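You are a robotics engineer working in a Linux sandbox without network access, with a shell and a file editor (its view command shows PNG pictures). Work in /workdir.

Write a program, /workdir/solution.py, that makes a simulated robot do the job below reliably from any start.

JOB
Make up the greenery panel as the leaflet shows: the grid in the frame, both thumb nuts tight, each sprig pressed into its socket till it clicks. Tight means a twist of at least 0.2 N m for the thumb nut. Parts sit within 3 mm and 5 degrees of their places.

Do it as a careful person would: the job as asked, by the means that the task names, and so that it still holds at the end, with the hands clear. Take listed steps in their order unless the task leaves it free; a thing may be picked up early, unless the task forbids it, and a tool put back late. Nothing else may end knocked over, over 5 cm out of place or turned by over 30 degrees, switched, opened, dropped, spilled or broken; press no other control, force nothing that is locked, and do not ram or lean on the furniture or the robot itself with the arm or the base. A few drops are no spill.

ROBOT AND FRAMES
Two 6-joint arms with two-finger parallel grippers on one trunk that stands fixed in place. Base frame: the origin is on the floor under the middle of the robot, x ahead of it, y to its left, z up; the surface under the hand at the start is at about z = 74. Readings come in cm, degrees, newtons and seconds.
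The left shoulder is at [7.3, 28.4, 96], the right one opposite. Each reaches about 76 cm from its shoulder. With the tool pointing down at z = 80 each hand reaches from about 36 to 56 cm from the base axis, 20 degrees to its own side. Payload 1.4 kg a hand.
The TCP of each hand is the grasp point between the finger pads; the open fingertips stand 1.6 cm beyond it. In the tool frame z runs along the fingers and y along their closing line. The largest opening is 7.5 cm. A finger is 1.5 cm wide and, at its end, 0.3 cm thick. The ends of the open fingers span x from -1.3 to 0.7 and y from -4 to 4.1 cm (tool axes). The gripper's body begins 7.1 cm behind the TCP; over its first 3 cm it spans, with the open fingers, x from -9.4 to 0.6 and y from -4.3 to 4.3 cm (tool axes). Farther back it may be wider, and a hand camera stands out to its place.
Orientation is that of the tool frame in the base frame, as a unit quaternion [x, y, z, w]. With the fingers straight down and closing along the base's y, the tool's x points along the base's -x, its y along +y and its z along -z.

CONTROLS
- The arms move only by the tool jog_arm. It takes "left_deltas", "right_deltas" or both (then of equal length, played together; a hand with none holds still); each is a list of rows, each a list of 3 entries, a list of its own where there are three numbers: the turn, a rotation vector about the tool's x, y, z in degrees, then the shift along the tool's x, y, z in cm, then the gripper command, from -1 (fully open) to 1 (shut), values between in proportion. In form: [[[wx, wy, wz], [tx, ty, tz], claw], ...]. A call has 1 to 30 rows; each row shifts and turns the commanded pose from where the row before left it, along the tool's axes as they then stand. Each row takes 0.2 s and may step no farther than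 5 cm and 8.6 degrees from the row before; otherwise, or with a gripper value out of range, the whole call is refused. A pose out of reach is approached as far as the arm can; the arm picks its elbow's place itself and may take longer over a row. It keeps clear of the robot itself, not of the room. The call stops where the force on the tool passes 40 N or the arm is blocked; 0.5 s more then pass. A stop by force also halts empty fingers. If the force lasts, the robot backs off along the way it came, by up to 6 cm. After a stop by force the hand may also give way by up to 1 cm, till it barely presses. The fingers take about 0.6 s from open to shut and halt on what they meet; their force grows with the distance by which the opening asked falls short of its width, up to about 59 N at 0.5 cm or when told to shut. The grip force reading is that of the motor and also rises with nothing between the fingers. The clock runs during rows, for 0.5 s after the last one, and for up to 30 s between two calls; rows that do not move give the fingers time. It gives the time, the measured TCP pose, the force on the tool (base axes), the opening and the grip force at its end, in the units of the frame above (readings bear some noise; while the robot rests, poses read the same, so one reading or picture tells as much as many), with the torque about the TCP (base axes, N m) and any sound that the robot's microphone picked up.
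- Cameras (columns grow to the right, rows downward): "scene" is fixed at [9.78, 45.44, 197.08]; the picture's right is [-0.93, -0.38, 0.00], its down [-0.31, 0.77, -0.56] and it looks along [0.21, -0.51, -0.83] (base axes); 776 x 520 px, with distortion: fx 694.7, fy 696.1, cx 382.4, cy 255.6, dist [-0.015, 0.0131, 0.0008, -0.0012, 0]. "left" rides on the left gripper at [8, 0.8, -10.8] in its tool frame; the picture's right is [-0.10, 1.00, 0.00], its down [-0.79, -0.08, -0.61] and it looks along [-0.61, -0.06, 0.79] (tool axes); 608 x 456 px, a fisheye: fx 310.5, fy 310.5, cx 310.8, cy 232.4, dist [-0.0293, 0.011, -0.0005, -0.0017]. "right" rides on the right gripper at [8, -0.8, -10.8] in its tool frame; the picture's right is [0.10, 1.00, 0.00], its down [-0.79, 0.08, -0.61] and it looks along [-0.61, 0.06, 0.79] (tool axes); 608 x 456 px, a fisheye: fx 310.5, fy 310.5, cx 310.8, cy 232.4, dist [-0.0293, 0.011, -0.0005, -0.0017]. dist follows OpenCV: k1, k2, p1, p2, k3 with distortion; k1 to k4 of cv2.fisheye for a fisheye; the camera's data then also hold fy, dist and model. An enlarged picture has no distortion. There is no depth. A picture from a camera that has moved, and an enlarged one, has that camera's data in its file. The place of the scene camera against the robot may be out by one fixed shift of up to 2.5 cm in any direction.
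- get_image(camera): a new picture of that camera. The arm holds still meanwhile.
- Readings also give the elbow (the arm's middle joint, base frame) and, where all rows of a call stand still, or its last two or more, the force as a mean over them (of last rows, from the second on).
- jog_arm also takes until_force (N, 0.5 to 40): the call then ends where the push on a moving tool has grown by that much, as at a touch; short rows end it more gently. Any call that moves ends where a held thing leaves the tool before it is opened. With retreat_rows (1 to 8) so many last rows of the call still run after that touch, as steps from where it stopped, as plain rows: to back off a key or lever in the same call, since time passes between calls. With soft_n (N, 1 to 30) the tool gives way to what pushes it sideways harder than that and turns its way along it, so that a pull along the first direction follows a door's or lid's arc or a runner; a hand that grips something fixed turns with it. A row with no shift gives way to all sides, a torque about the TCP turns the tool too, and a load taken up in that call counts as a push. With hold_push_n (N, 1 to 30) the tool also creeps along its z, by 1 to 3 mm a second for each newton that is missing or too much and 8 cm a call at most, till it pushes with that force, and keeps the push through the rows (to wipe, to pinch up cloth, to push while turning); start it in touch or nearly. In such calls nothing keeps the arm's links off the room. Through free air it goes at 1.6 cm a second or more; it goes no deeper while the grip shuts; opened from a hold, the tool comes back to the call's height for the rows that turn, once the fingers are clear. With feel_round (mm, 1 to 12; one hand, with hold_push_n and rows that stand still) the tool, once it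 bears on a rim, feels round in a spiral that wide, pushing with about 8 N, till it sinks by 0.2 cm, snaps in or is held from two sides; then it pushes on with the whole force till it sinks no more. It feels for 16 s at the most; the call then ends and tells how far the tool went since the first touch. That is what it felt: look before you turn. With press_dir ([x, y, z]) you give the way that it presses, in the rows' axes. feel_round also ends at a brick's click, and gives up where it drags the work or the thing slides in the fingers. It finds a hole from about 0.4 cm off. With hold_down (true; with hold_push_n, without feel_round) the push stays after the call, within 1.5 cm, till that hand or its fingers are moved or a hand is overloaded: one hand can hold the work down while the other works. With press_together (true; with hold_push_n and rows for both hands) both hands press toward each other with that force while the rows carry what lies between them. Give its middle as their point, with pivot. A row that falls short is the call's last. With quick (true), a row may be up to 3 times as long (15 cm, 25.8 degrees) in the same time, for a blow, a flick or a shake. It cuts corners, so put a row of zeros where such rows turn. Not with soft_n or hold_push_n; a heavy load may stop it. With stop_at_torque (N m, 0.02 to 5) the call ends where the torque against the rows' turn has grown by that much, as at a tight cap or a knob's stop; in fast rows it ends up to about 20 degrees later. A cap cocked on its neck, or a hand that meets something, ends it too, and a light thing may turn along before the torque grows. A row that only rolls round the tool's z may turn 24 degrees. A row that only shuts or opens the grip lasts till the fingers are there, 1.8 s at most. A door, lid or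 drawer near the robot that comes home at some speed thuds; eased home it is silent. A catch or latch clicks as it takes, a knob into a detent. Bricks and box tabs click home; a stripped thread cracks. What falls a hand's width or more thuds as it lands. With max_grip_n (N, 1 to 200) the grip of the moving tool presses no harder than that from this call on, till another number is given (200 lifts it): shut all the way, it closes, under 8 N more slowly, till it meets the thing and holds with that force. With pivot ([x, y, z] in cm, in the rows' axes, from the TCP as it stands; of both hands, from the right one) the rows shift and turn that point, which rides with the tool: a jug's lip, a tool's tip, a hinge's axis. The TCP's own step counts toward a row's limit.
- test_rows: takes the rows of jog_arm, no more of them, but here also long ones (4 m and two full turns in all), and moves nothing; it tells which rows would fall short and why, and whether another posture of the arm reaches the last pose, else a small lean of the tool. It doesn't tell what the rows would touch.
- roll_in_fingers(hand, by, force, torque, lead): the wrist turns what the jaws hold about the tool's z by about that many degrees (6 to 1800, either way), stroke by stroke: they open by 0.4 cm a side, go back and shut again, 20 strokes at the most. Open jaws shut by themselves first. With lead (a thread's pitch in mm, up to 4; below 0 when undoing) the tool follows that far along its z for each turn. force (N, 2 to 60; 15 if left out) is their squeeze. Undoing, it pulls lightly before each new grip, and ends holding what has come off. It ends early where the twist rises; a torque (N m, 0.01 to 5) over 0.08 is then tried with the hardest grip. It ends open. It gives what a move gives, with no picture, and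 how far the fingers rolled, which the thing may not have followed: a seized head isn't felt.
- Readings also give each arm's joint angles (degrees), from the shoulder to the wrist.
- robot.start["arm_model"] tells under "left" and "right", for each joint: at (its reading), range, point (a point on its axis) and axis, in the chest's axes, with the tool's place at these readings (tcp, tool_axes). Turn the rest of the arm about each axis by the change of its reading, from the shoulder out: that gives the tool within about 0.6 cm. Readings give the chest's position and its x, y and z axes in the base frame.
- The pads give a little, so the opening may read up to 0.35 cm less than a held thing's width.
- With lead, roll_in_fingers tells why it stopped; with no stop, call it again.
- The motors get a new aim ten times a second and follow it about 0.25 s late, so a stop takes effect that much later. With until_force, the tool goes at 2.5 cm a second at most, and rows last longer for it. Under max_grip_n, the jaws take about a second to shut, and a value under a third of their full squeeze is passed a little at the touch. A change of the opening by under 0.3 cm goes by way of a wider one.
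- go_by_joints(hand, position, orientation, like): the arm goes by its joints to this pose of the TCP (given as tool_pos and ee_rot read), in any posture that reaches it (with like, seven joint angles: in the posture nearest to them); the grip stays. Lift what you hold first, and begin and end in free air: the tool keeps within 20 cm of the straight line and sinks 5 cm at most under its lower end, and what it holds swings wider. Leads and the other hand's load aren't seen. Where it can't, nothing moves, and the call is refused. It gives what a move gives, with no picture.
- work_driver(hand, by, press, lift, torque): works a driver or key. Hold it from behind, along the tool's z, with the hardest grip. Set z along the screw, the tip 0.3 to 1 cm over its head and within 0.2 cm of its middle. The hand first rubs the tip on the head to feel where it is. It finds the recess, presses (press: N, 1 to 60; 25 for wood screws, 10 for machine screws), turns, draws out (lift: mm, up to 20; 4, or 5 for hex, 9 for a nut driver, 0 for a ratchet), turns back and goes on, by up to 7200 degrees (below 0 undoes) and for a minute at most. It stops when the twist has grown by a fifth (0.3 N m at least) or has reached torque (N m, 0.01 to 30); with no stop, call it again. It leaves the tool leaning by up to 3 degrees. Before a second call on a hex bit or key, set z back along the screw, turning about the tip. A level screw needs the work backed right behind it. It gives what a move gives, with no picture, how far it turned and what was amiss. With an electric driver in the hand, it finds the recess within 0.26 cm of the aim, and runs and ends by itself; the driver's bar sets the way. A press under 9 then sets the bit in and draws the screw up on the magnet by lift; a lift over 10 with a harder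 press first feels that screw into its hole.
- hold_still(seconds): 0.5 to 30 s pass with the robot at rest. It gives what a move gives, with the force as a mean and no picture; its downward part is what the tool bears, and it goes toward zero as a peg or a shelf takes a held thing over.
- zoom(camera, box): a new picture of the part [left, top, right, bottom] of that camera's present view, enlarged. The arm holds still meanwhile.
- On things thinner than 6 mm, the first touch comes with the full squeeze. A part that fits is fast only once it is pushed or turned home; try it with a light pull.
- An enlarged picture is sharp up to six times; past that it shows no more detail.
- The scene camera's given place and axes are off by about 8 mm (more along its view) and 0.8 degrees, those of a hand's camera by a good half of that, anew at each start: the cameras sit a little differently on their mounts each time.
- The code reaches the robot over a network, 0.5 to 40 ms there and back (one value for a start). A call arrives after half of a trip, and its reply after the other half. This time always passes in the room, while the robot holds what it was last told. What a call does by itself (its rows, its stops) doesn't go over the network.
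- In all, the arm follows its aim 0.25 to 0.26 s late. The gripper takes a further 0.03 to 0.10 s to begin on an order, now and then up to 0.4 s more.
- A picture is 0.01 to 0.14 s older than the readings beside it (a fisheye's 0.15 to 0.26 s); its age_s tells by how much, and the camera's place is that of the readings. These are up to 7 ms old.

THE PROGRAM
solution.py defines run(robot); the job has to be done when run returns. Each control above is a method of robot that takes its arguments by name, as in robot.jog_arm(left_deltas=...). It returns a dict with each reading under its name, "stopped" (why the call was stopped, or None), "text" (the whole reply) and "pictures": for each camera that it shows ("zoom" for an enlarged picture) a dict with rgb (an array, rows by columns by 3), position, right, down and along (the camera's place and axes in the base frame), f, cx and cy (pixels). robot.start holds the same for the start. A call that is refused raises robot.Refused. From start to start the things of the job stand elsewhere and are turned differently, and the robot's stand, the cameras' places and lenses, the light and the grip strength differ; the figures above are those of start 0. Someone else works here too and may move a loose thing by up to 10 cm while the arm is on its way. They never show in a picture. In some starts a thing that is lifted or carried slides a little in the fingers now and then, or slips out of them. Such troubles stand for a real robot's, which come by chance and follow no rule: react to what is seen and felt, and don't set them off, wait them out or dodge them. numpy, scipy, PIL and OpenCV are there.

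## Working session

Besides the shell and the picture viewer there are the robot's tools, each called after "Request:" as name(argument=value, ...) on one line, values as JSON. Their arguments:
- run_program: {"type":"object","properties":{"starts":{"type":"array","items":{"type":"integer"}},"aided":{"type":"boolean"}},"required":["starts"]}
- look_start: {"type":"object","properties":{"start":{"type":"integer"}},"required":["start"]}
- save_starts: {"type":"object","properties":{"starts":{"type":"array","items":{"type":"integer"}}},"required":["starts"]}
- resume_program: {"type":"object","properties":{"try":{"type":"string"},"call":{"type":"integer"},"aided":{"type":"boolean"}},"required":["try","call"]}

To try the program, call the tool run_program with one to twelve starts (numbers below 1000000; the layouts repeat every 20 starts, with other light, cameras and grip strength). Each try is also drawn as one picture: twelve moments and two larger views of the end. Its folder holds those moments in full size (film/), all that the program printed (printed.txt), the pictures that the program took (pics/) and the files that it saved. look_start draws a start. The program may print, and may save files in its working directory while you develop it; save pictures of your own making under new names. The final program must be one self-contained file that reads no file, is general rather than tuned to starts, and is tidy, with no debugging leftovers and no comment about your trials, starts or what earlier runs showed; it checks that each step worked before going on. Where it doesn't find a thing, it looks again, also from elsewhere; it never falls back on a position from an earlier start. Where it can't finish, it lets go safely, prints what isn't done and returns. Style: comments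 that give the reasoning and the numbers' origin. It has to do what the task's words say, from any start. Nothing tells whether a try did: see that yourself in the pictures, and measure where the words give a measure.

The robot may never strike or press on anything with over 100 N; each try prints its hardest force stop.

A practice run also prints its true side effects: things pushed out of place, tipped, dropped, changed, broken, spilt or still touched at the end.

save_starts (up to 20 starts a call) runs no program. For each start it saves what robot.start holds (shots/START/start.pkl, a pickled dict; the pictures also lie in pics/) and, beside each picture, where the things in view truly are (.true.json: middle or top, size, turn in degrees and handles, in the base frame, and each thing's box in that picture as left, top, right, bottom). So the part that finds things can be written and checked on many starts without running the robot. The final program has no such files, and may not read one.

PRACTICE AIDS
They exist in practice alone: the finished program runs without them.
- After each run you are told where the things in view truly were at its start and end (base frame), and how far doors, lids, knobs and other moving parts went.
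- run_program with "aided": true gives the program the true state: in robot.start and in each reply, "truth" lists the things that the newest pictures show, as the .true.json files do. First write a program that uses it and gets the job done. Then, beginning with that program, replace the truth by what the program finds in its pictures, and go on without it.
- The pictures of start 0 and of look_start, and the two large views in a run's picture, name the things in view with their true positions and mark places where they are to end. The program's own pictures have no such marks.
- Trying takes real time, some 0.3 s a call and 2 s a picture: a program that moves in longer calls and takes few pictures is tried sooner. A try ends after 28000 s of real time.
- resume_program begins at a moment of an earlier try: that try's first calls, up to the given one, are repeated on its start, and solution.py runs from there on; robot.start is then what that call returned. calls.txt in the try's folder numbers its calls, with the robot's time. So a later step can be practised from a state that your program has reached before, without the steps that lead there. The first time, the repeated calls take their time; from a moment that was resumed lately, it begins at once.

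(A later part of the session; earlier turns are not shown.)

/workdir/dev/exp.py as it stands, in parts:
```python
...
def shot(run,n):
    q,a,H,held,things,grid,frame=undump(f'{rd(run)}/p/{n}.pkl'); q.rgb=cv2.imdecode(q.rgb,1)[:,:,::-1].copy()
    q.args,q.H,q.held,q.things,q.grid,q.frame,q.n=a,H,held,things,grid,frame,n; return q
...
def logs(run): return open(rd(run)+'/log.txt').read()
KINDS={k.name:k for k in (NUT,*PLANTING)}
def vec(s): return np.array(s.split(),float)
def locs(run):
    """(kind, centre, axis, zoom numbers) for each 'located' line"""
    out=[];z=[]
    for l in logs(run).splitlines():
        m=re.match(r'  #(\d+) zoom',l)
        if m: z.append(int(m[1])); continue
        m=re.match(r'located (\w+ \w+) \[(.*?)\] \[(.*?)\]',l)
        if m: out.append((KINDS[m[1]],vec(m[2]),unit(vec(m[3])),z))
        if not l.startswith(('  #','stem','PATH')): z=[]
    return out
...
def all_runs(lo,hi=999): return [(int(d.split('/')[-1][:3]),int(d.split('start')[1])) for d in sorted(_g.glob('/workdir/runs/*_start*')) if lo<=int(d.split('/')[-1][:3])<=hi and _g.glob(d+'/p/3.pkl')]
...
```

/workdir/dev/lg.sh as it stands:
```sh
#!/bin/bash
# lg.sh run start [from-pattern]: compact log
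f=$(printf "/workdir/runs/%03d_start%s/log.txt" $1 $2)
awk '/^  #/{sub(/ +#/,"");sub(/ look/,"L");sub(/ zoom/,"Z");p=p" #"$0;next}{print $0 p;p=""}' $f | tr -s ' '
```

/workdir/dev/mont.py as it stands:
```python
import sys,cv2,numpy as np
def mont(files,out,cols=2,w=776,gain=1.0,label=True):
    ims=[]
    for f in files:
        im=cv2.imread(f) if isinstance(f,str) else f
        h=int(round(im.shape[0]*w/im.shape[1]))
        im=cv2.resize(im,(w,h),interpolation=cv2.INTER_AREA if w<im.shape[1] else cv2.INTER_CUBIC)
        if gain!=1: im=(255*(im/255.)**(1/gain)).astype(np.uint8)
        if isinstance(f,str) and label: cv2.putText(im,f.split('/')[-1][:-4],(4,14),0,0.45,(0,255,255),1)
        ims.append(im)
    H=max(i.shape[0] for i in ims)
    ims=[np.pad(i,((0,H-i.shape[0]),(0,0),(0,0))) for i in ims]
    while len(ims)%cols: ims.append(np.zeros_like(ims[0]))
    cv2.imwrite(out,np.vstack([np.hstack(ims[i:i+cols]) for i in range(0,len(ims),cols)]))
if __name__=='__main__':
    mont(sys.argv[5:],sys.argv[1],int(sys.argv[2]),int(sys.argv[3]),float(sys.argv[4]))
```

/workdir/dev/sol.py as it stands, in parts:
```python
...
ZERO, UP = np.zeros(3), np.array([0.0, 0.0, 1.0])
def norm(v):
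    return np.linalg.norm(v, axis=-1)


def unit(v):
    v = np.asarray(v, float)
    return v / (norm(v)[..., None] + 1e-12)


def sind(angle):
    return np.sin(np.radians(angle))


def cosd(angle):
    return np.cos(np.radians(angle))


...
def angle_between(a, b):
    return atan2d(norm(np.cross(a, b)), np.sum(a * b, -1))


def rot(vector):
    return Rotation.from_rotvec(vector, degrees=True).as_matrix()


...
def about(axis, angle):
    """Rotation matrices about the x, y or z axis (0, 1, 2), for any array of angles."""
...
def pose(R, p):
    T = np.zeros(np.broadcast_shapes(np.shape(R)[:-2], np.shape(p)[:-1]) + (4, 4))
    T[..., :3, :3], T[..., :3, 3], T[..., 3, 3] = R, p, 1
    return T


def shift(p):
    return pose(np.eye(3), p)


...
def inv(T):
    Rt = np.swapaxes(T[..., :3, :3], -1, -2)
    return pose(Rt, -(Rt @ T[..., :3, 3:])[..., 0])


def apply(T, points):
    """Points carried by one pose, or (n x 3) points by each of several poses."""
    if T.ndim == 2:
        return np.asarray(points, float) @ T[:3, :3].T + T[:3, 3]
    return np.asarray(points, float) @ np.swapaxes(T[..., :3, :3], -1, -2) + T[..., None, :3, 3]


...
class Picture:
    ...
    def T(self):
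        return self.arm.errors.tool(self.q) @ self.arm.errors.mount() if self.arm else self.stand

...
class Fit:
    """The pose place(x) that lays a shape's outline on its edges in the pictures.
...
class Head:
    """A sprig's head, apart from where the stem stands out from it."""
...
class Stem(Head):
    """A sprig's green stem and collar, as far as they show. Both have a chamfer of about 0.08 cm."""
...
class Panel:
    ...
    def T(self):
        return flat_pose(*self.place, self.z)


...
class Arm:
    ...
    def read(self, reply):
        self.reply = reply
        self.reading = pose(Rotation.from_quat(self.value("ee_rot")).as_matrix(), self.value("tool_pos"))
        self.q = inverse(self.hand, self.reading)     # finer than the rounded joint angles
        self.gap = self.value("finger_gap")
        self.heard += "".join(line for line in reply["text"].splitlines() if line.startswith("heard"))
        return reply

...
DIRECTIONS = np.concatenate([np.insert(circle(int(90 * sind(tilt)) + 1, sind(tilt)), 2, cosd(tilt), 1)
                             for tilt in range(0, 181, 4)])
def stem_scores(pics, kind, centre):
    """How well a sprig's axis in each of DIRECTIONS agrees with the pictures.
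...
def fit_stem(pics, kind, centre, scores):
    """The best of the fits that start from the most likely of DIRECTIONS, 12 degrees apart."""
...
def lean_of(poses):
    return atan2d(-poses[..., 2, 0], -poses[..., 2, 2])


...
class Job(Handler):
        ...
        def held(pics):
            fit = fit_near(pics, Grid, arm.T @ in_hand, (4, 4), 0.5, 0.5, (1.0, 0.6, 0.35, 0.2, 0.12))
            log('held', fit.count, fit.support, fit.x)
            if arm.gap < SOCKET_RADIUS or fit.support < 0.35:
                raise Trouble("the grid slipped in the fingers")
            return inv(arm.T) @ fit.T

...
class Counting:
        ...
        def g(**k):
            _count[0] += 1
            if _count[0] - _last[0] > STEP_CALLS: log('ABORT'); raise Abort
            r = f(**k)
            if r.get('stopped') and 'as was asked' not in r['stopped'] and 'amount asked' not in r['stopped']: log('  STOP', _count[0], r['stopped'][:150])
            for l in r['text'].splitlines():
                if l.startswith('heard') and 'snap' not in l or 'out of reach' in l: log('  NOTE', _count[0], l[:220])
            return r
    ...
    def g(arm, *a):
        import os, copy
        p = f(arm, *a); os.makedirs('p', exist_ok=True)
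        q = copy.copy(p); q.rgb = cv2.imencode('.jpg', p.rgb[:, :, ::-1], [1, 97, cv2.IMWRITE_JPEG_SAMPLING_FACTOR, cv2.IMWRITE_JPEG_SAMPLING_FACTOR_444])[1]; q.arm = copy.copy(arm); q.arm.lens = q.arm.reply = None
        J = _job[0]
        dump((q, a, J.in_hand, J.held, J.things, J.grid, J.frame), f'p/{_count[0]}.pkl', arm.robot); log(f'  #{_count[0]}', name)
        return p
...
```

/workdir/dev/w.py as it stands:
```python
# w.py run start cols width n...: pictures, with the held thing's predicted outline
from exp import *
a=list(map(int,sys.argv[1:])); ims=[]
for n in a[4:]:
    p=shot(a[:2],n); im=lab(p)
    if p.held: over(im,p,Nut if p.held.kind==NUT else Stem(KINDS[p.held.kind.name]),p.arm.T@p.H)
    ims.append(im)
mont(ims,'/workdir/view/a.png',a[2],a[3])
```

View /workdir/view/a.png

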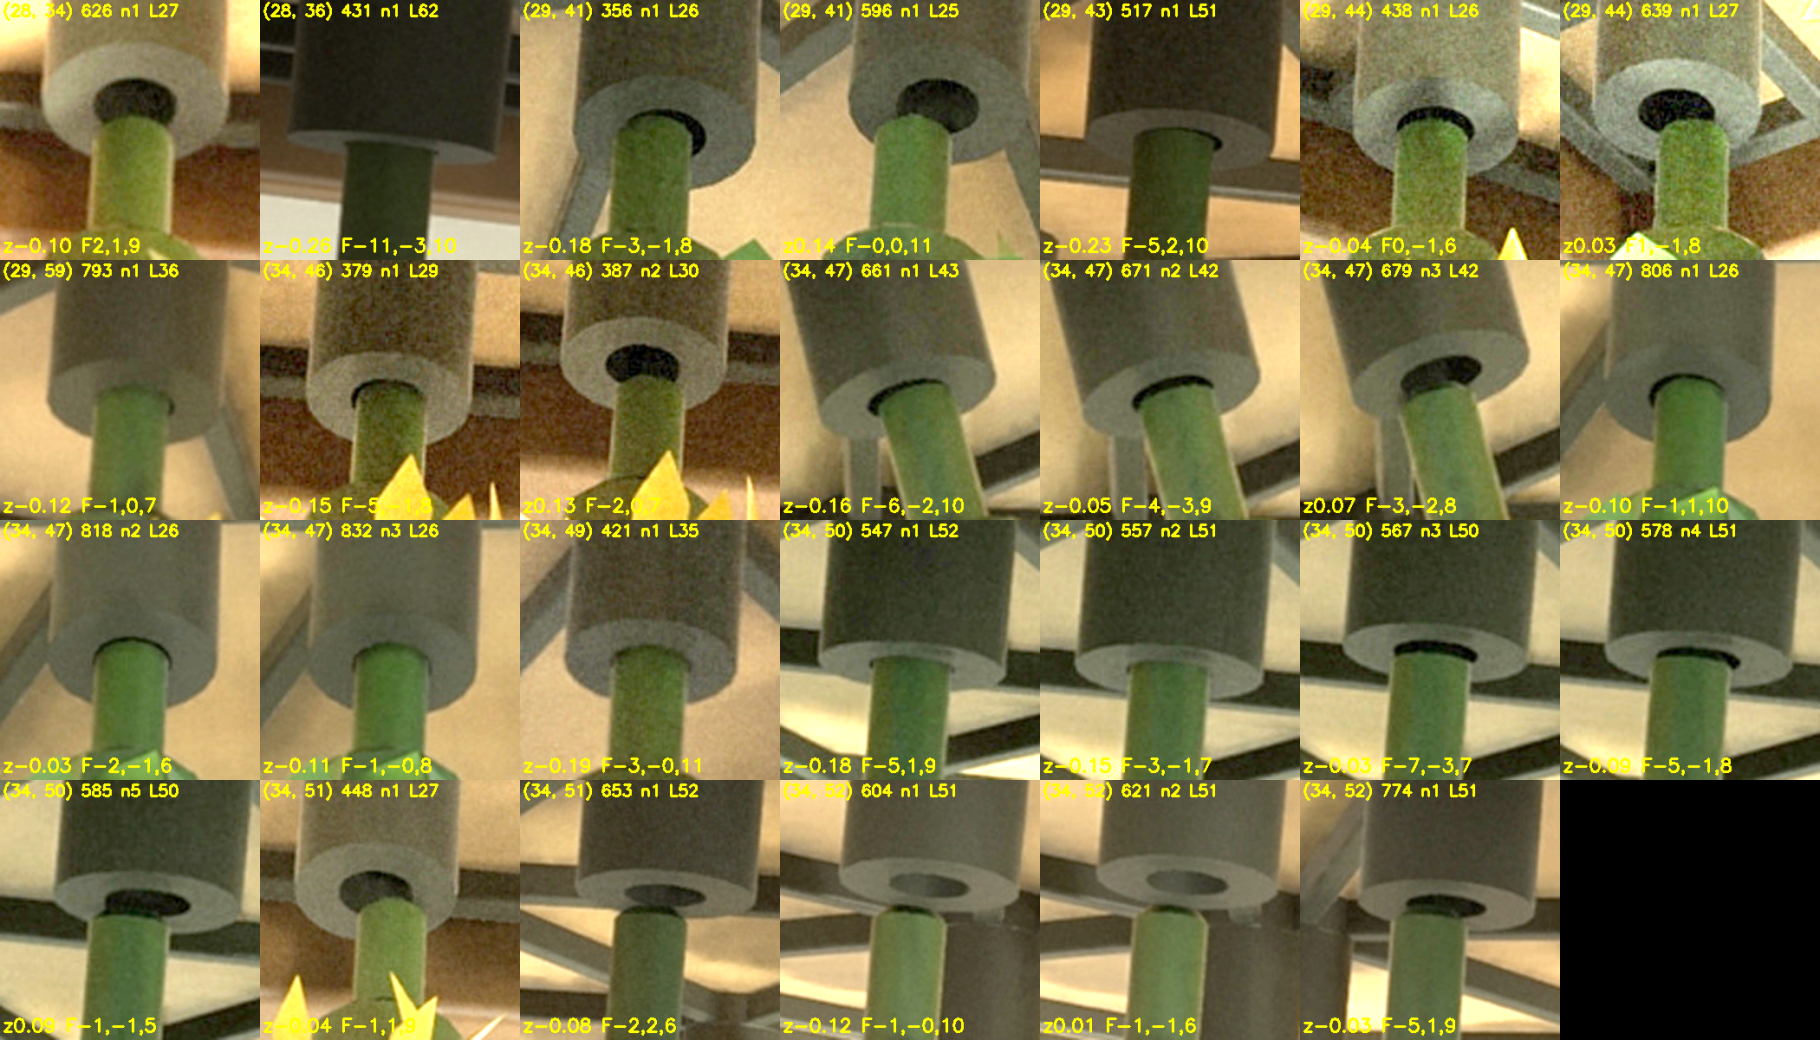

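```bash
cd /workdir; dev/lg.sh 34 46 | sed -n '/== yellow sprig 1/,/== yellow sprig 3/p' | cut -c1-200; sed -n '410,425p' runs/034_start46/calls.txt | cut -c1-250
```

```text
== yellow sprig 1 20.5 621.3
stem 0.05 0.05 [0. 0. 1.] #354L #355Z #358L #359Z
located yellow sprig [ 25. -34.51 77.91] [0. 0. 1.] 0.76
plan 0.0 right [ 0.47 -0. 0.88]
take 0.66 [ 0.07 0.07 -0.02] #364Z
take 0.64 [ 0.11 0. -0.01] #366Z
gap 4.18 [-0.31 0.11 0.2 ]
 inhand 40 0.65 [ 0. 0. 0. -0.12 0. -0.06] #369Z
 inhand 26 0.74 [-0.79 0.54 0.41 0.1 -0. 0.05]
 inhand 35 0.56 [ 0. 0. 0. -0.1 0. -0.06] #372Z
 inhand 25 0.71 [-0.02 0.64 -0.02 0.1 0. 0.05]
 socket 59 0.6 [-0.05 0.15 -0. ]
 sunk [-0.03 0.03 -0.15] [-4.7, -1.0, 7.9]
 inhand 33 0.53 [ 0. 0. 0. -0.1 0. -0.06] #379Z
 inhand 18 0.51 [-0.11 0.57 0.04 0.06 -0. 0.03]
 OTHER 20 0.54 2.54
 socket 29 0.3 [-0.11 -0.01 -0.01]
 RIM [-0.06 0.03 -0.1 ] [-0.13 0.03 -0.05]
 sunk [ 0.06 -0.1 0.13] [-2.2, 0.4, 7.4]
 inhand 31 0.52 [ 0. 0. 0. -0.06 0. -0.02] #387Z
 inhand 18 0.51 [ 0.1 0.48 -0.09 0.04 0. 0.02]
 OTHER 20 0.54 1.96
 socket 48 0.49 [-0.06 -0.19 -0.01]
 RIM [0.12 0.08 0.15] [0.28 0.08 0.03]
 sunk [ 0.02 0.04 -0.77] [-2.7, 0.6, 0.8]
 press [-0.01 0.01 0.1 ] [ 0.04 -0.04 -0.02] 30 [-1.8, -0.4, 3.0] heard: snap
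checkpoint 9 call 407
== yellow sprig 2 20.5 680.6
stem -0.03 0.05 [-0.1 0.09 0.99] #411L #412Z #415L #416Z
located yellow sprig [ 39.23 -57.11 77.96] [0. 0. 1.] 0.71
plan 0.0 right [ 0.47 -0. 0.88]
 NOTE 418 heard: thud
take 0.0 [0. 0. 0.] #420Z
MOVED [ 39.23 -57.11 77.96] [ 47.73 -60.61 76.55] #424L #425Z #429L #430Z
speed [ 0.04 -0.03 0. ] [ 47.56 -60.71 76.17] #434L #436L
plan 0.0 right [ 0.47 -0. 0.88]
stem -0.15 0.76 [ 0.04 -0.05 -1. ] #439L #440Z #443L #444Z
stem fit 68 0.81 [ 0.03 -0.01 -1. ] [ 0.04 -0.03 0.03]
stem -0.65 1.35 [ 0. 0. -1.] #447L #448Z #452L #453Z
stem fit 117 0.68 [ 0.02 -0.01 -1. ] [ 0.06 -0.03 -0.03]
located yellow sprig [ 48.13 -60.91 75.75] [ 0.02 -0.01 -1. ] 0.68
plan 9.87 right [ 0.1 -0. -0.99]
take 0.61 [-0.09 -0.01 0. ] #458Z
take 0.56 [ 0.03 -0.02 0.01] #460Z
gap 4.08 [-0.22 -0.08 0.07]
 inhand 33 0.47 [ 0. 0. 0. 0.01 -0. -0.01] #463Z
 inhand 39 0.87 [-1.91 -0.16 -0.16 -0.01 -0.01 0.01]
lay 24.76 [34. 1. 76.17] [-0.53 0.45 -0.72]
MOVED [33.95 1.07 76.09] [35.95 -1.43 76.55] #480L #481Z #485L #486Z
speed [ 0.07 -0.14 0. ] [36.84 -2.89 76.17] #490L #492L
HALTED 4.22
speed [ 0.02 -0.04 0. ] [37.34 -3.87 76.17] #501L #503L
plan 8.84 right [ 0.85 -0.5 -0.18]
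stem -0.45 0.87 [-0.41 0.72 -0.56] #509L #510Z #514L #515Z
stem fit 57 0.74 [-0.4 0.68 -0.61] [ 0.03 -0.03 0.04]
stem -0.95 1.57 [-0.29 0.63 -0.72] #518L #519Z #522L #523Z
stem fit 110 0.6 [-0.33 0.61 -0.72] [-0. -0.04 0.01]
located yellow sprig [37.43 -4.03 75.94] [-0.33 0.61 -0.72] 0.6
plan 8.24 right [ 0.98 -0. -0.21]
take 0.59 [-0.15 0.04 0.01] #527Z
take 0.58 [0.02 0.01 0. ] #529Z
gap 4.15 [-0.1 -0. 0.2]
 inhand 32 0.45 [ 0. 0. 0. -0.08 0. -0.1 ] #532Z
 inhand 49 1.0 [-0.67 0.7 -3.33 -0.08 -0. -0.01]
lay 10.52 [31.55 7.05 76.39] [-0.64 0.53 0.56]
stem 0.15 0.55 [-0.18 0.21 0.96] #554L #555Z #559L #560Z
stem fit 46 0.87 [-0.61 0.52 0.6 ] [-0.03 -0.04 0.01]
stem 0.19 1.25 [-0.63 0.54 0.56] #563L #564Z #567L #568Z
stem fit 88 0.66 [-0.66 0.54 0.52] [-0.08 -0.04 -0.03]
located yellow sprig [31.38 7.13 76.35] [-0.66 0.54 0.52] 0.66
plan 0.51 right [ 0.59 -0. 0.81]
take 0.67 [ 0.01 -0.02 0.01] #572Z
take 0.66 [0.04 0.04 0.01] #575Z
gap 4.08 [-0.35 -0.03 0.14]
 inhand 33 0.62 [ 0. 0. 0. -0.07 0. -0.07] #578Z
 inhand 38 0.97 [ 0.67 0.25 -0.49 0.11 0. 0.06]
 inhand 34 0.64 [ 0. 0. 0. -0.09 0. -0.08] #581Z
 inhand 22 0.56 [ 0.18 0.48 -0.09 0.09 -0. 0.05]
 OTHER 21 0.54 1.76
 socket 63 0.66 [-0.14 0.08 -0. ]
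 sunk [ 0. -0.02 -0.61] [1.2, -0.1, 0.8]
 press [-0.02 0.04 0.07] [-0.03 0.05 0.02] 36 [-1.5, -0.5, 0.3] heard: snap
checkpoint 8 call 596
== yellow sprig 3 20.5 908.6
410 686.8 s jog_arm
411 686.8 s get_image
412 686.9 s zoom
413 692.8 s jog_arm
414 693.5 s jog_arm
415 693.6 s get_image
416 693.6 s zoom
417 695.1 s jog_arm
418 697.8 s jog_arm
419 698.6 s jog_arm
420 698.6 s zoom
421 699.5 s jog_arm
422 701.5 s jog_arm
423 702.2 s jog_arm
424 702.2 s get_image
425 702.3 s zoom
```

```bash
cd /workdir; dev/lg.sh 34 46 | sed -n '/== boxwood sprig 4/,$p' | cut -c1-200;  dev/lg.sh 34 52 | sed -n '/== purple sprig 2/,/== boxwood sprig 1/p;/== boxwood sprig 4/,$p' | cut -c1-220
```

```text
== boxwood sprig 4 1023.5 1230.0
stem 1.04 1.04 [0. 0. 1.] #877L #878Z #881L #882Z
located boxwood sprig [ 62.54 -54.34 77.94] [0. 0. 1.] 0.9
plan 0.94 right [ 0.59 -0. 0.81]
take 0.87 [-0.07 -0.14 0.01] #886Z
take 0.72 [-0.2 0.02 -0.19] #888Z
gap 4.18 [-0.07 -0.07 0.4 ]
 inhand 33 0.57 [ 0. 0. 0. -0.34 -0. -0.27] #896Z
 inhand 11 0.27 [-0.15 -0.09 0.11 -0.01 0. 0. ]
 OTHER 23 0.7 9.08
 inhand 38 0.55 [ 0. 0. 0. -0.03 -0. -0.03] #899Z
 inhand 24 0.69 [ 0.13 0.4 -0.06 0.03 0. 0.02]
 socket 64 0.65 [ 0.06 -0.04 -0. ]
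 sunk [ 0.06 0.01 -0.66] [-0.2, 0.0, 1.2]
 press [-0.08 0.04 -0.23] [-0.16 -0.55 0.46] 27 [-2.2, -2.6, 20.4] 
TROUBLE the boxwood sprig does not click
lay 10.26 [35.55 3.05 76.39] [-0.64 0.53 0.56]
== boxwood sprig 4 1023.5 1291.4
stem -0.09 0.53 [-0.57 0.48 0.67] #936L #937Z #940L #941Z
stem fit 40 0.98 [-0.66 0.5 0.55] [-0.02 0. 0.01]
stem -0.19 0.67 [-0.67 0.49 0.56] #944L #945Z #948L #949Z
stem fit 58 0.91 [-0.68 0.52 0.52] [-0.08 0.05 0. ]
located boxwood sprig [35.66 2.7 76.25] [-0.68 0.52 0.52] 0.91
plan 0.0 right [ 0.47 -0. 0.88]
take 0.91 [-0.04 0.01 0.01] #954Z
take 0.86 [ 0.1 -0.07 0. ] #956Z
gap 4.08 [-0.22 0.08 0.24]
 inhand 49 0.75 [ 0. 0. 0. 0.05 -0. -0.01] #959Z
 inhand 28 0.85 [-0.38 -0.9 0.21 -0.05 -0. -0.02]
 inhand 51 0.75 [ 0. 0. 0. 0.15 -0. 0.06] #962Z
 inhand 28 0.85 [ 0.02 -1.28 0.03 -0.09 0. -0.03]
 socket 65 0.66 [ 0.05 -0.02 -0. ]
 sunk [ 0.03 -0.06 -0.73] [0.2, 0.1, 1.5]
 press [-0.01 -0.02 -0.01] [-0.03 0.18 0.05] 25 [-2.2, 0.3, -0.7] heard: snap
checkpoint 0 call 977
== drawing back 1023.5 1345.8
== purple sprig 2 20.0 838.6
stem 1.05 1.05 [0. 0. 1.] #569L #570Z #573L #574Z
located purple sprig [ 63.8 -64.63 77.94] [0. 0. 1.] 0.93
plan 2.73 right [ 0.79 -0. 0.62]
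take 0.95 [-0.11 -0.04 -0.1 ] #578Z
take 0.91 [-0.05 -0.13 -0.08] #581Z
gap 4.08 [-0.16 0.07 0.16]
 inhand 54 0.95 [ 0. 0. 0. -0.12 -0. -0.04] #586Z
 inhand 47 0.96 [ 0.02 -0.93 0.08 -0.03 -0.01 0.02]
 inhand 59 1.04 [ 0. 0. 0. -0.01 0. 0.03] #589Z
 inhand 37 0.76 [-0.02 -0.4 0.1 -0.01 0.01 0.01]
 socket 57 0.8 [-0.08 0.17 -0. ]
 sunk [ 0.26 -0.01 -0.12] [-0.7, -0.4, 9.7]
 inhand 54 0.95 [ 0. 0. 0. -0.02 0. 0.02] #604Z
 inhand 28 0.57 [ 0.13 -0.2 -0.16 0.01 0.01 0.01]
 OTHER 30 0.64 3.49
 socket 37 0.38 [-0.09 -0.08 -0.01]
 RIM [ 0.45 0.07 -0.11] [ 0.27 -0.01 -0.05]
 sunk [0.34 0.05 0.01] [-0.8, -0.9, 5.8]
 inhand 55 0.96 [0. 0. 0. 0.01 0. 0.05] #621Z
 inhand 31 0.63 [ 0.07 -0.4 -0.07 -0.02 0.01 -0. ]
 socket 49 0.54 [-0.18 -0.11 -0.03]
 RIM [0.65 0.18 0.02] [ 0.83 0.26 -0.04]
 sunk [ 0.06 0.08 -0.7 ] [0.0, -0.1, 1.2]
 press [-0.03 0.03 0.07] [-0.08 -0.05 -0.03] 50 [-4.3, -1.5, 6.8] heard: snap
checkpoint 4 call 638
== boxwood sprig 1 20.0 901.1
== boxwood sprig 4 20.0 1016.9
stem 1.05 1.05 [0. 0. 1.] #748L #749Z #752L #753Z
located boxwood sprig [ 66.53 -55.98 77.68] [0. 0. 1.] 0.94
plan 1.5 right [ 0.79 -0. 0.62]
take 0.87 [-0.11 -0.12 0.02] #757Z
take 0.82 [-0.05 -0.01 -0.09] #759Z
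gap 4.12 [-0.1 -0.05 0.13]
 inhand 37 0.7 [ 0. 0. 0. -0.07 0. -0.09] #762Z
 inhand 46 0.98 [-0.15 -0.98 0.2 -0.06 0. 0. ]
 inhand 26 0.49 [ 0. 0. 0. 0.12 -0. 0.11] #765Z
 inhand 36 0.77 [-0.05 -0.81 0.04 -0.13 0.01 -0.05]
 socket 53 0.73 [-0.04 -0.01 -0.01]
 sunk [ 0.05 0.02 -0.03] [-4.0, -2.8, 9.4]
 inhand 34 0.64 [ 0. 0. 0. 0.11 -0. 0.1 ] #774Z
 inhand 25 0.53 [-0.07 -0.21 0.19 -0.07 -0.01 -0.03]
 OTHER 32 0.65 7.69
 socket 35 0.36 [ 0.03 0.14 -0. ]
 RIM [-0.27 -0.4 -0. ] [-0.15 -0.29 -0.05]
 sunk [ 0.13 0.03 -0.67] [0.6, 0.6, 2.7]
 press [ 0.19 -0.03 -0.5 ] [ 0.03 -0.43 -0.63] 58 [-2.2, 0.4, 21.3] 
TROUBLE the boxwood sprig does not click
lay 10.26 [30.4 -2.24 76.39] [-0.41 0.72 0.56]
SHORT [30.57 -2.54 77.49] [30.33 -2.24 77.53] [ 53.05 38.18 100.19 39.43 82.81 -62.01] [ 53.53 37.01 104.38 37.16 88.01 -66.01]
== boxwood sprig 4 20.0 1091.7
stem -0.05 0.54 [-0.35 0.6 0.72] #825L #826Z #829L #830Z
stem fit 38 0.88 [-0.43 0.71 0.56] [-0.04 0.01 0. ]
stem -0.54 1.4 [-0.41 0.67 0.62] #833L #834Z #837L #838Z
stem fit 90 0.69 [-0.44 0.71 0.55] [-0.02 -0.02 0. ]
located boxwood sprig [30.24 -2.1 76.38] [-0.44 0.71 0.55] 0.69
plan 0.0 right [ 0.47 -0. 0.88]
take 0.87 [-0.08 0.02 0.01] #842Z
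take 0.87 [ 0.06 -0.03 0.01] #844Z
gap 4.19 [-0.34 0.13 0.27]
 inhand 51 0.73 [ 0. 0. 0. 0.02 0. -0.03] #847Z
 inhand 33 1.0 [-0.3 -0.21 0.16 0.01 0. 0.01]
 inhand 45 0.64 [ 0. 0. 0. 0.04 -0. -0.01] #850Z
 inhand 32 0.97 [-0.08 -0.23 0.05 -0.02 0. -0. ]
 socket 72 0.73 [-0.02 0.12 0. ]
 sunk [-0.02 -0.01 -0.75] [-1.4, 1.1, 0.9]
 press [-0.02 -0.03 0.07] [ 0.15 -0.01 0.01] 27 [-1.0, -1.4, 0.0] heard: snap
checkpoint 0 call 862
== drawing back 20.0 1139.8
```

```bash
cd /workdir/dev; python3 w.py 34 46 4 460 886 888 896 899; cp ../view/a.png ../view/b.png; python3 w.py 34 52 4 460 589 604 621 774
```

```text
(no output)
```

View /workdir/view/b.png

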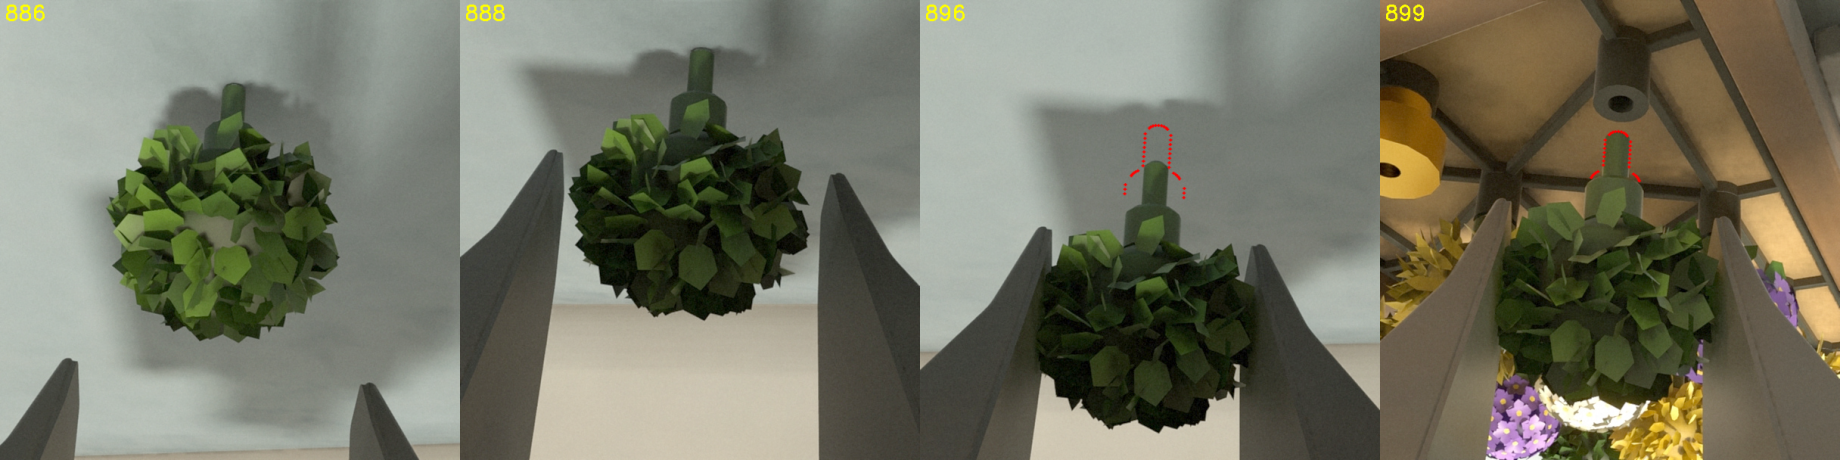

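View /workdir/view/a.png

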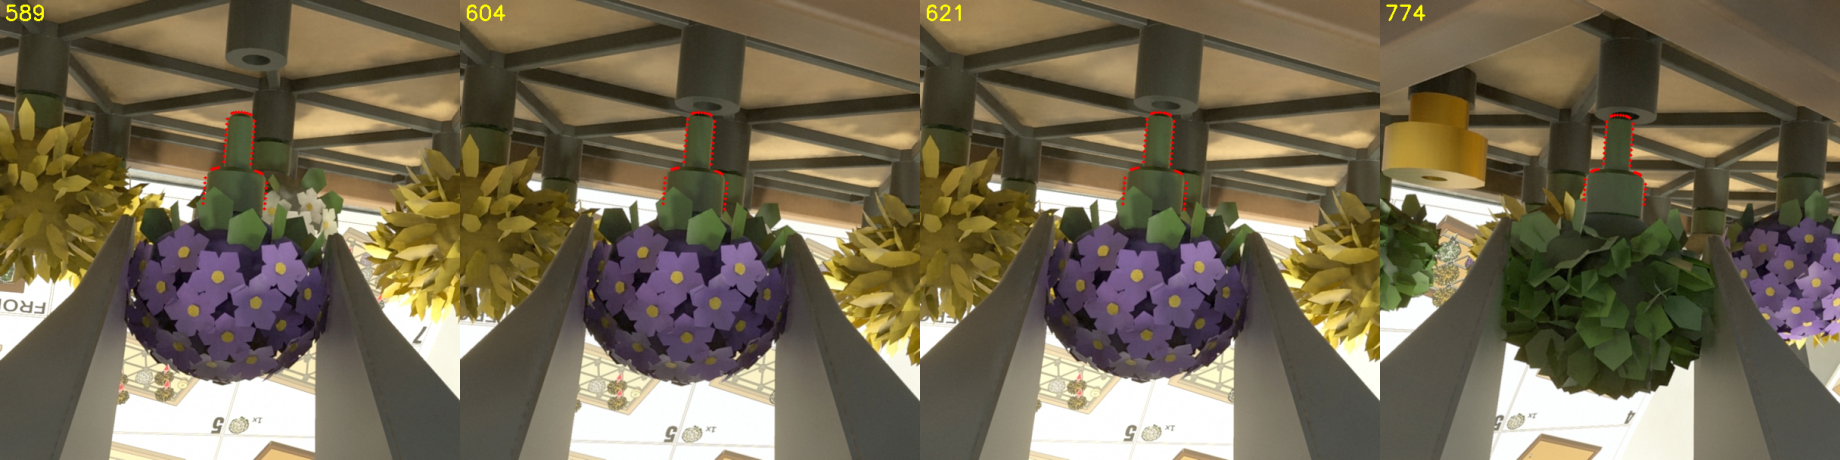

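```bash
cd /workdir/dev; cat > t7.py <<'E'
from exp import *
rows=[]
for run in all_runs(int(sys.argv[1]),int(sys.argv[2])):
    L=logs(run).splitlines(); z=None
    for l in L:
        k=re.match(r'  #(\d+) zoom',l)
        if k: z=int(k[1])
        if l.startswith(('==','gap')): n=0
        if l.startswith('=='): nut='nut' in l
        if l.startswith(' sunk'):
            v=re.findall(r'\[(.*?)\]',l); off,F=vec(v[0]),vec(v[1].replace(',',' ')); n+=1
            if n>1: continue
            p=shot(run,z); h=unit((p.arm.T[:3,3]-p.T[:3,3])*[1,1,0]); s=np.cross(UP,h)
            rows.append((nut,lean_of(p.arm.T),off[2]<(-0.24 if nut else -0.5),off@h,F@h,off@s,F@s))
R=np.array(rows,float)
for nut,lo,hi in((1,-90,90),(0,0,32),(0,32,45),(0,45,90)):
    k=R[(R[:,0]==nut)&(R[:,1]>=lo)&(R[:,1]<hi)]; g=k[k[:,2]>0]
    print(nut,lo,hi,len(k),len(g),g[:,3:].mean(0),g[:,3:].std(0),'fail',k[k[:,2]==0][:,3:].mean(0) if len(g)<len(k) else '')
E
python3 t7.py 24 34
```

```text
1 -90 90 38 24 [-0.05 -2.05  0.01  0.33] [0.03 2.03 0.04 1.46] fail [ 0.01 -0.74  0.01 -0.08]
0 0 32 160 151 [-0.01 -0.49  0.    0.03] [0.05 1.45 0.04 0.86] fail [ 0.03 -0.8   0.01 -0.06]
0 32 45 23 20 [ 0.02  0.27 -0.01 -0.33] [0.08 1.8  0.04 0.5 ] fail [-0.01 -3.57 -0.04 -0.76]
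0 45 90 11 5 [ 0.   -0.72 -0.01  0.5 ] [0.05 2.05 0.05 0.73] fail [ 0.11 -4.84 -0.06  0.47]
```

```bash
cd /workdir/dev; cat t4.py; cat util.py | head -40; cat ed.py; grep -h -B1 'OTHER' ../runs/0{28,29,30,31,32,33,34}_*/log.txt | grep -v '^--' | paste - - | tr -s ' ' | awk '{print $2,$3, $(NF-2),$(NF-1),$NF}' | sort -k2 -n | head -60
```

```text
from exp import *
sol.log=lambda *a:None
rows=[]
for run in all_runs(24):
    L=logs(run).splitlines()
    for i,l in enumerate(L):
        if l.startswith('gap') :
            zs=[]
            res='?'
            for m in L[i+1:]:
                k=re.match(r'  #(\d+) zoom',m)
                if k: zs.append(int(k[1]))
                if m.startswith(' RIM') and res=='?': res='RIM'
                if m.startswith(' press'): res=('ok' if res=='?' else res) if 'snap' in m else 'NOCLICK'; break
                if m.startswith(('lay','==','stroke')): res='lay'; break
            if res=='lay' or len(zs)<2: continue
            a,b=shot(run,zs[0]),shot(run,zs[1])
            if a.held is None or a.held.kind==NUT: continue
            kind=KINDS[a.held.kind.name]
            up=(a.arm.T@a.H)[2,2]>0.99 and a.held.axis[2]>0.99
            out=[]
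            for p in (a,b):
                T=p.arm.T; H=a.H
                def f(shape,spread,reaches,H): return Fit([p], shape, lambda x: T @ pose(rot([*x[:2], 0]) @ H[:3, :3], H[:3, 3] + x[2:]), spread, reaches)
                head=f(Head(kind),[0,0,.3,.01,.3],(0.9,.6,.5),H)
                st=f(Stem(kind),[3,0.01,.2,.05,.2],(0.5,0.4,.25,.15,.1),H) if up else f(Stem(kind),[3,4,.08,.05,.08],(0.5,0.4,.25,.15,.1),inv(T)@head.T)
                v=np.array([.8,0,.6])
                out+= [head.x[2:]@v, st.x[2:]@v, st.support]
            print(run,zs[0],kind.name[:3],'up' if up else 'fa',int(lean_of(b.arm.T)),np.array(out),res,flush=True)
import json,pickle,glob,sys,time
from sol import *
import sol
from mont import mont
np.set_printoptions(precision=2,suppress=True,linewidth=190)
class FakeArm:
    def __init__(s,hand,q=None,gap=7.5): s.hand=hand; s.q=q; s.gap=gap; s.errors=ArmErrors(hand)
def rawpic(path):
    p=json.load(open(path[:-4]+'.json')); p['rgb']=cv2.imread(path)[:,:,::-1].copy(); return p
def loadpic(path,hand=None,gap=7.5,tint=None,arm=None):
    p=rawpic(path); name=path[:-4].split('_')[-1]
    if arm: hand=arm.hand
    hand=hand or (name if name in SIDE else None)
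    if tint is None: tint=table_colour(rawpic(path.rsplit('/',1)[0]+f'/000_{hand or "scene"}.png')['rgb'])
    if hand:
        arm=arm or FakeArm(hand); arm.gap=gap; arm.q=inverse(hand,Picture(p,tint).stand@inv(nominal_mount(hand)))
    return Picture(p,tint,arm)
def truth(s):
    th={}
    for c in ['scene','left','right']:
        for t in json.load(open(f'/workdir/shots/{s%20}/pics/000_{c}.true.json'))['things']: th[(t['name'],tuple(t.get('centre',[])))]=t
    return list(th.values())
def show(pic,g=0.7): return (255*(pic.rgb[:,:,::-1]/255.)**g).astype(np.uint8).copy()
def dots(im,uv,col=(0,0,255),r=1,k=1):
    for p in np.reshape(uv,(-1,2)):
        if np.all(np.abs(p)<5000): cv2.circle(im,tuple(np.round(((p+.5)*k-.5)*8).astype(int).tolist()),int(r*8),col,-1,cv2.LINE_AA,3)
    return im
def tri(pics,uvs):
    A=np.zeros((3,3));b=np.zeros(3)
    for p,uv in zip(pics,uvs):
        d=p.T[:3,:3]@p.rays(uv); M=np.eye(3)-np.outer(d,d); A+=M; b+=M@p.T[:3,3]
    return np.linalg.solve(A,b)
def plot(series,w=1500,h=260,title=''):
    Y=np.array(series,float); lo,hi=Y.min(),Y.max(); im=np.full((h,w,3),255,np.uint8)
    cols=[(0,0,220),(0,160,0),(220,0,0),(0,160,220),(200,0,200),(0,0,0)]
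    for v in np.linspace(lo,hi,5):
        y=int(h-12-(v-lo)/(hi-lo+1e-9)*(h-24)); cv2.line(im,(0,y),(w,y),(220,220,220)); cv2.putText(im,f'{v:.2f}',(0,y),0,.4,(0,0,0))
    for k,y in enumerate(Y):
        P=np.c_[np.linspace(45,w-5,len(y)),h-12-(y-lo)/(hi-lo+1e-9)*(h-24)].astype(np.int32); cv2.polylines(im,[P],False,cols[k%6],1,cv2.LINE_AA)
    cv2.putText(im,title,(60,14),0,.5,(0,0,0)); return im
def sub(f,*pairs):
    s=open('/workdir/src/'+f).read()
    for a,b in zip(pairs[::2],pairs[1::2]):
        assert a in s,(f,a); s=s.replace(a,b)
    open('/workdir/src/'+f,'w').write(s)
def between(f,a,b,new):
    s=open('/workdir/src/'+f).read(); i=s.index(a); j=s.index(b,i) if b else len(s)
    open('/workdir/src/'+f,'w').write(s[:i]+new+s[j:])
0 0.0 0 0.0 1.56
0 0.0 12 0.25 67.96
0 0.0 19 0.79 11.31
0 0.0 8 0.89 13.3
0 0.0 8 0.89 27.7
0 0.0 9 1.0 28.92
3 0.06 35 0.95 8.97
2 0.13 0 0.0 6.56
11 0.27 23 0.7 9.08
9 0.27 10 0.77 15.15
14 0.29 38 0.78 5.84
16 0.29 13 0.3 30.21
17 0.38 32 0.71 0.14
16 0.41 8 0.89 25.39
24 0.47 32 0.58 12.03
23 0.49 36 0.67 2.05
18 0.51 20 0.54 1.96
18 0.51 20 0.54 2.54
19 0.51 24 0.62 0.48
25 0.53 32 0.65 7.69
22 0.56 21 0.54 1.76
24 0.56 25 0.58 0.58
20 0.57 21 0.6 0.39
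28 0.57 30 0.64 3.49grep: ../runs/030_*/log.txt: No such file or directory
grep: ../runs/032_*/log.txt: No such file or directory
grep: ../runs/033_*/log.txt: No such file or directory
```

```bash
cd /workdir/dev; cat > t8.py <<'E'
from exp import *
import types,random
sol.log=lambda *a:None
cases=[]
for run in all_runs(28):
    L=logs(run).splitlines()
    for i,l in enumerate(L):
        if l.startswith('gap') :
            zs=[];res='?'
            for m in L[i+1:]:
                k=re.match(r'  #(\d+) zoom',m)
                if k: zs.append(int(k[1]))
                if m.startswith((' RIM',' OTHER','lay','==','stroke')): break
                if m.startswith(' press'): res='ok' if 'snap' in m else 'no'; break
            if res=='ok': cases.append((run,zs))
random.seed(1); random.shuffle(cases); rng=np.random.default_rng(0)
def old(pic,kind,T,H):
    S=[H]
    def fit_in_hand(shape, spread, reaches):
        H=S[0]; return Fit([pic], shape, lambda x: T @ pose(rot(x[:3]) @ H[:3, :3], H[:3, 3] + x[3:]), spread, reaches)
    head = fit_in_hand(Head(kind), [0, 0, 0, 0.3, 0.01, 0.3], (0.9, 0.6, 0.5))
    if head.support > 0.3: S[0] = inv(T) @ head.T
    fit = fit_in_hand(Stem(kind), [4, 2, 4, 0.12, 0.06, 0.12], (0.5, 0.4, 0.25, 0.15, 0.1))
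    centre = apply(T, S[0][:3, 3])
    if fit.support < 0.6:
        other=fit_stem([pic], kind, centre, stem_scores([pic], kind, centre) + 0.1 * DIRECTIONS @ fit.T[:3,2])
        if other.support > fit.support + 0.1 and other.count > fit.count: fit=other
    return inv(T)@fit.T if fit.support > 0.4 and fit.count >= 12 else S[0]
exec(open('t8v.py').read())
res={}
for run,zs in cases[:int(sys.argv[1])]:
    b=shot(run,zs[1]); H0=b.H; kind=KINDS[b.held.kind.name]
    p=b if rng.random()<.5 else shot(run,zs[0]); T=p.arm.T
    a=rng.uniform(0,360); d=np.array([cosd(a),0,sind(a)]); sg=rng.choice([-1,1])
    for name,H in dict(none=H0,t4=shift(.4*d)@H0,t9=shift(.9*d)@H0,r8=pose(about(1,8*sg)@H0[:3,:3],H0[:3,3]),r20=pose(about(1,20*sg)@H0[:3,:3],H0[:3,3])).items():
        for f in VARIANTS:
            E=f(p,kind,T,H)
            res.setdefault((name,f.__name__),[]).append((angle_between(E[:3,2],H0[:3,2]),norm(apply(E,Stem.TIP)-apply(H0,Stem.TIP))))
for k,v in res.items():
    v=np.array(v); print(k,'angle',np.percentile(v[:,0],[50,80,95]),'tip',np.percentile(v[:,1],[50,80,95]))
E
cat > t8v.py <<'E'
def new(pic,kind,T,H):
    S=[H]
    def fit_in_hand(shape, spread, reaches):
        H=S[0]; return Fit([pic], shape, lambda x: T @ pose(rot(x[:3]) @ H[:3, :3], H[:3, 3] + x[3:]), spread, reaches)
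    head = fit_in_hand(Head(kind), [0, 0, 0, 0.3, 0.01, 0.3], (1.4,0.9, 0.6, 0.5))
    if head.support > 0.3 and norm(head.x)>0.25: S[0] = inv(T) @ head.T
    fit = fit_in_hand(Stem(kind), [4, 2, 4, 0.12, 0.06, 0.12], (0.5, 0.4, 0.25, 0.15, 0.1))
    centre = apply(T, S[0][:3, 3])
    if fit.support < 0.5:
        other=fit_stem([pic], kind, centre, stem_scores([pic], kind, centre) + 0.1 * DIRECTIONS @ fit.T[:3,2])
        if other.support > fit.support + 0.1 and other.count > fit.count: fit=other
    return inv(T)@fit.T if fit.support > 0.4 and fit.count >= 12 else S[0]
VARIANTS=[old,new]
E
time python3 t8.py 40
```

```text
('none', 'old') angle [0.21 0.51 0.82] tip [0.02 0.04 0.08]
('none', 'new') angle [0.18 0.33 0.58] tip [0.02 0.02 0.04]
('t4', 'old') angle [0.75 0.98 1.22] tip [0.26 0.33 0.35]
('t4', 'new') angle [0.79 6.07 9.33] tip [0.28 0.39 0.51]
('t9', 'old') angle [ 1.84 11.47 16.93] tip [0.61 0.76 1.24]
('t9', 'new') angle [ 4.19 10.49 17.89] tip [0.47 0.84 1.24]
('r8', 'old') angle [1.47 7.33 7.6 ] tip [0.08 0.45 0.51]
('r8', 'new') angle [7.29 7.48 8.  ] tip [0.43 0.46 0.54]
('r20', 'old') angle [1.06 1.63 2.45] tip [0.05 0.1  0.2 ]
('r20', 'new') angle [0.7  1.32 1.87] tip [0.03 0.07 0.14]
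real	0m20.835s
user	0m20.849s
sys	0m0.172s
```

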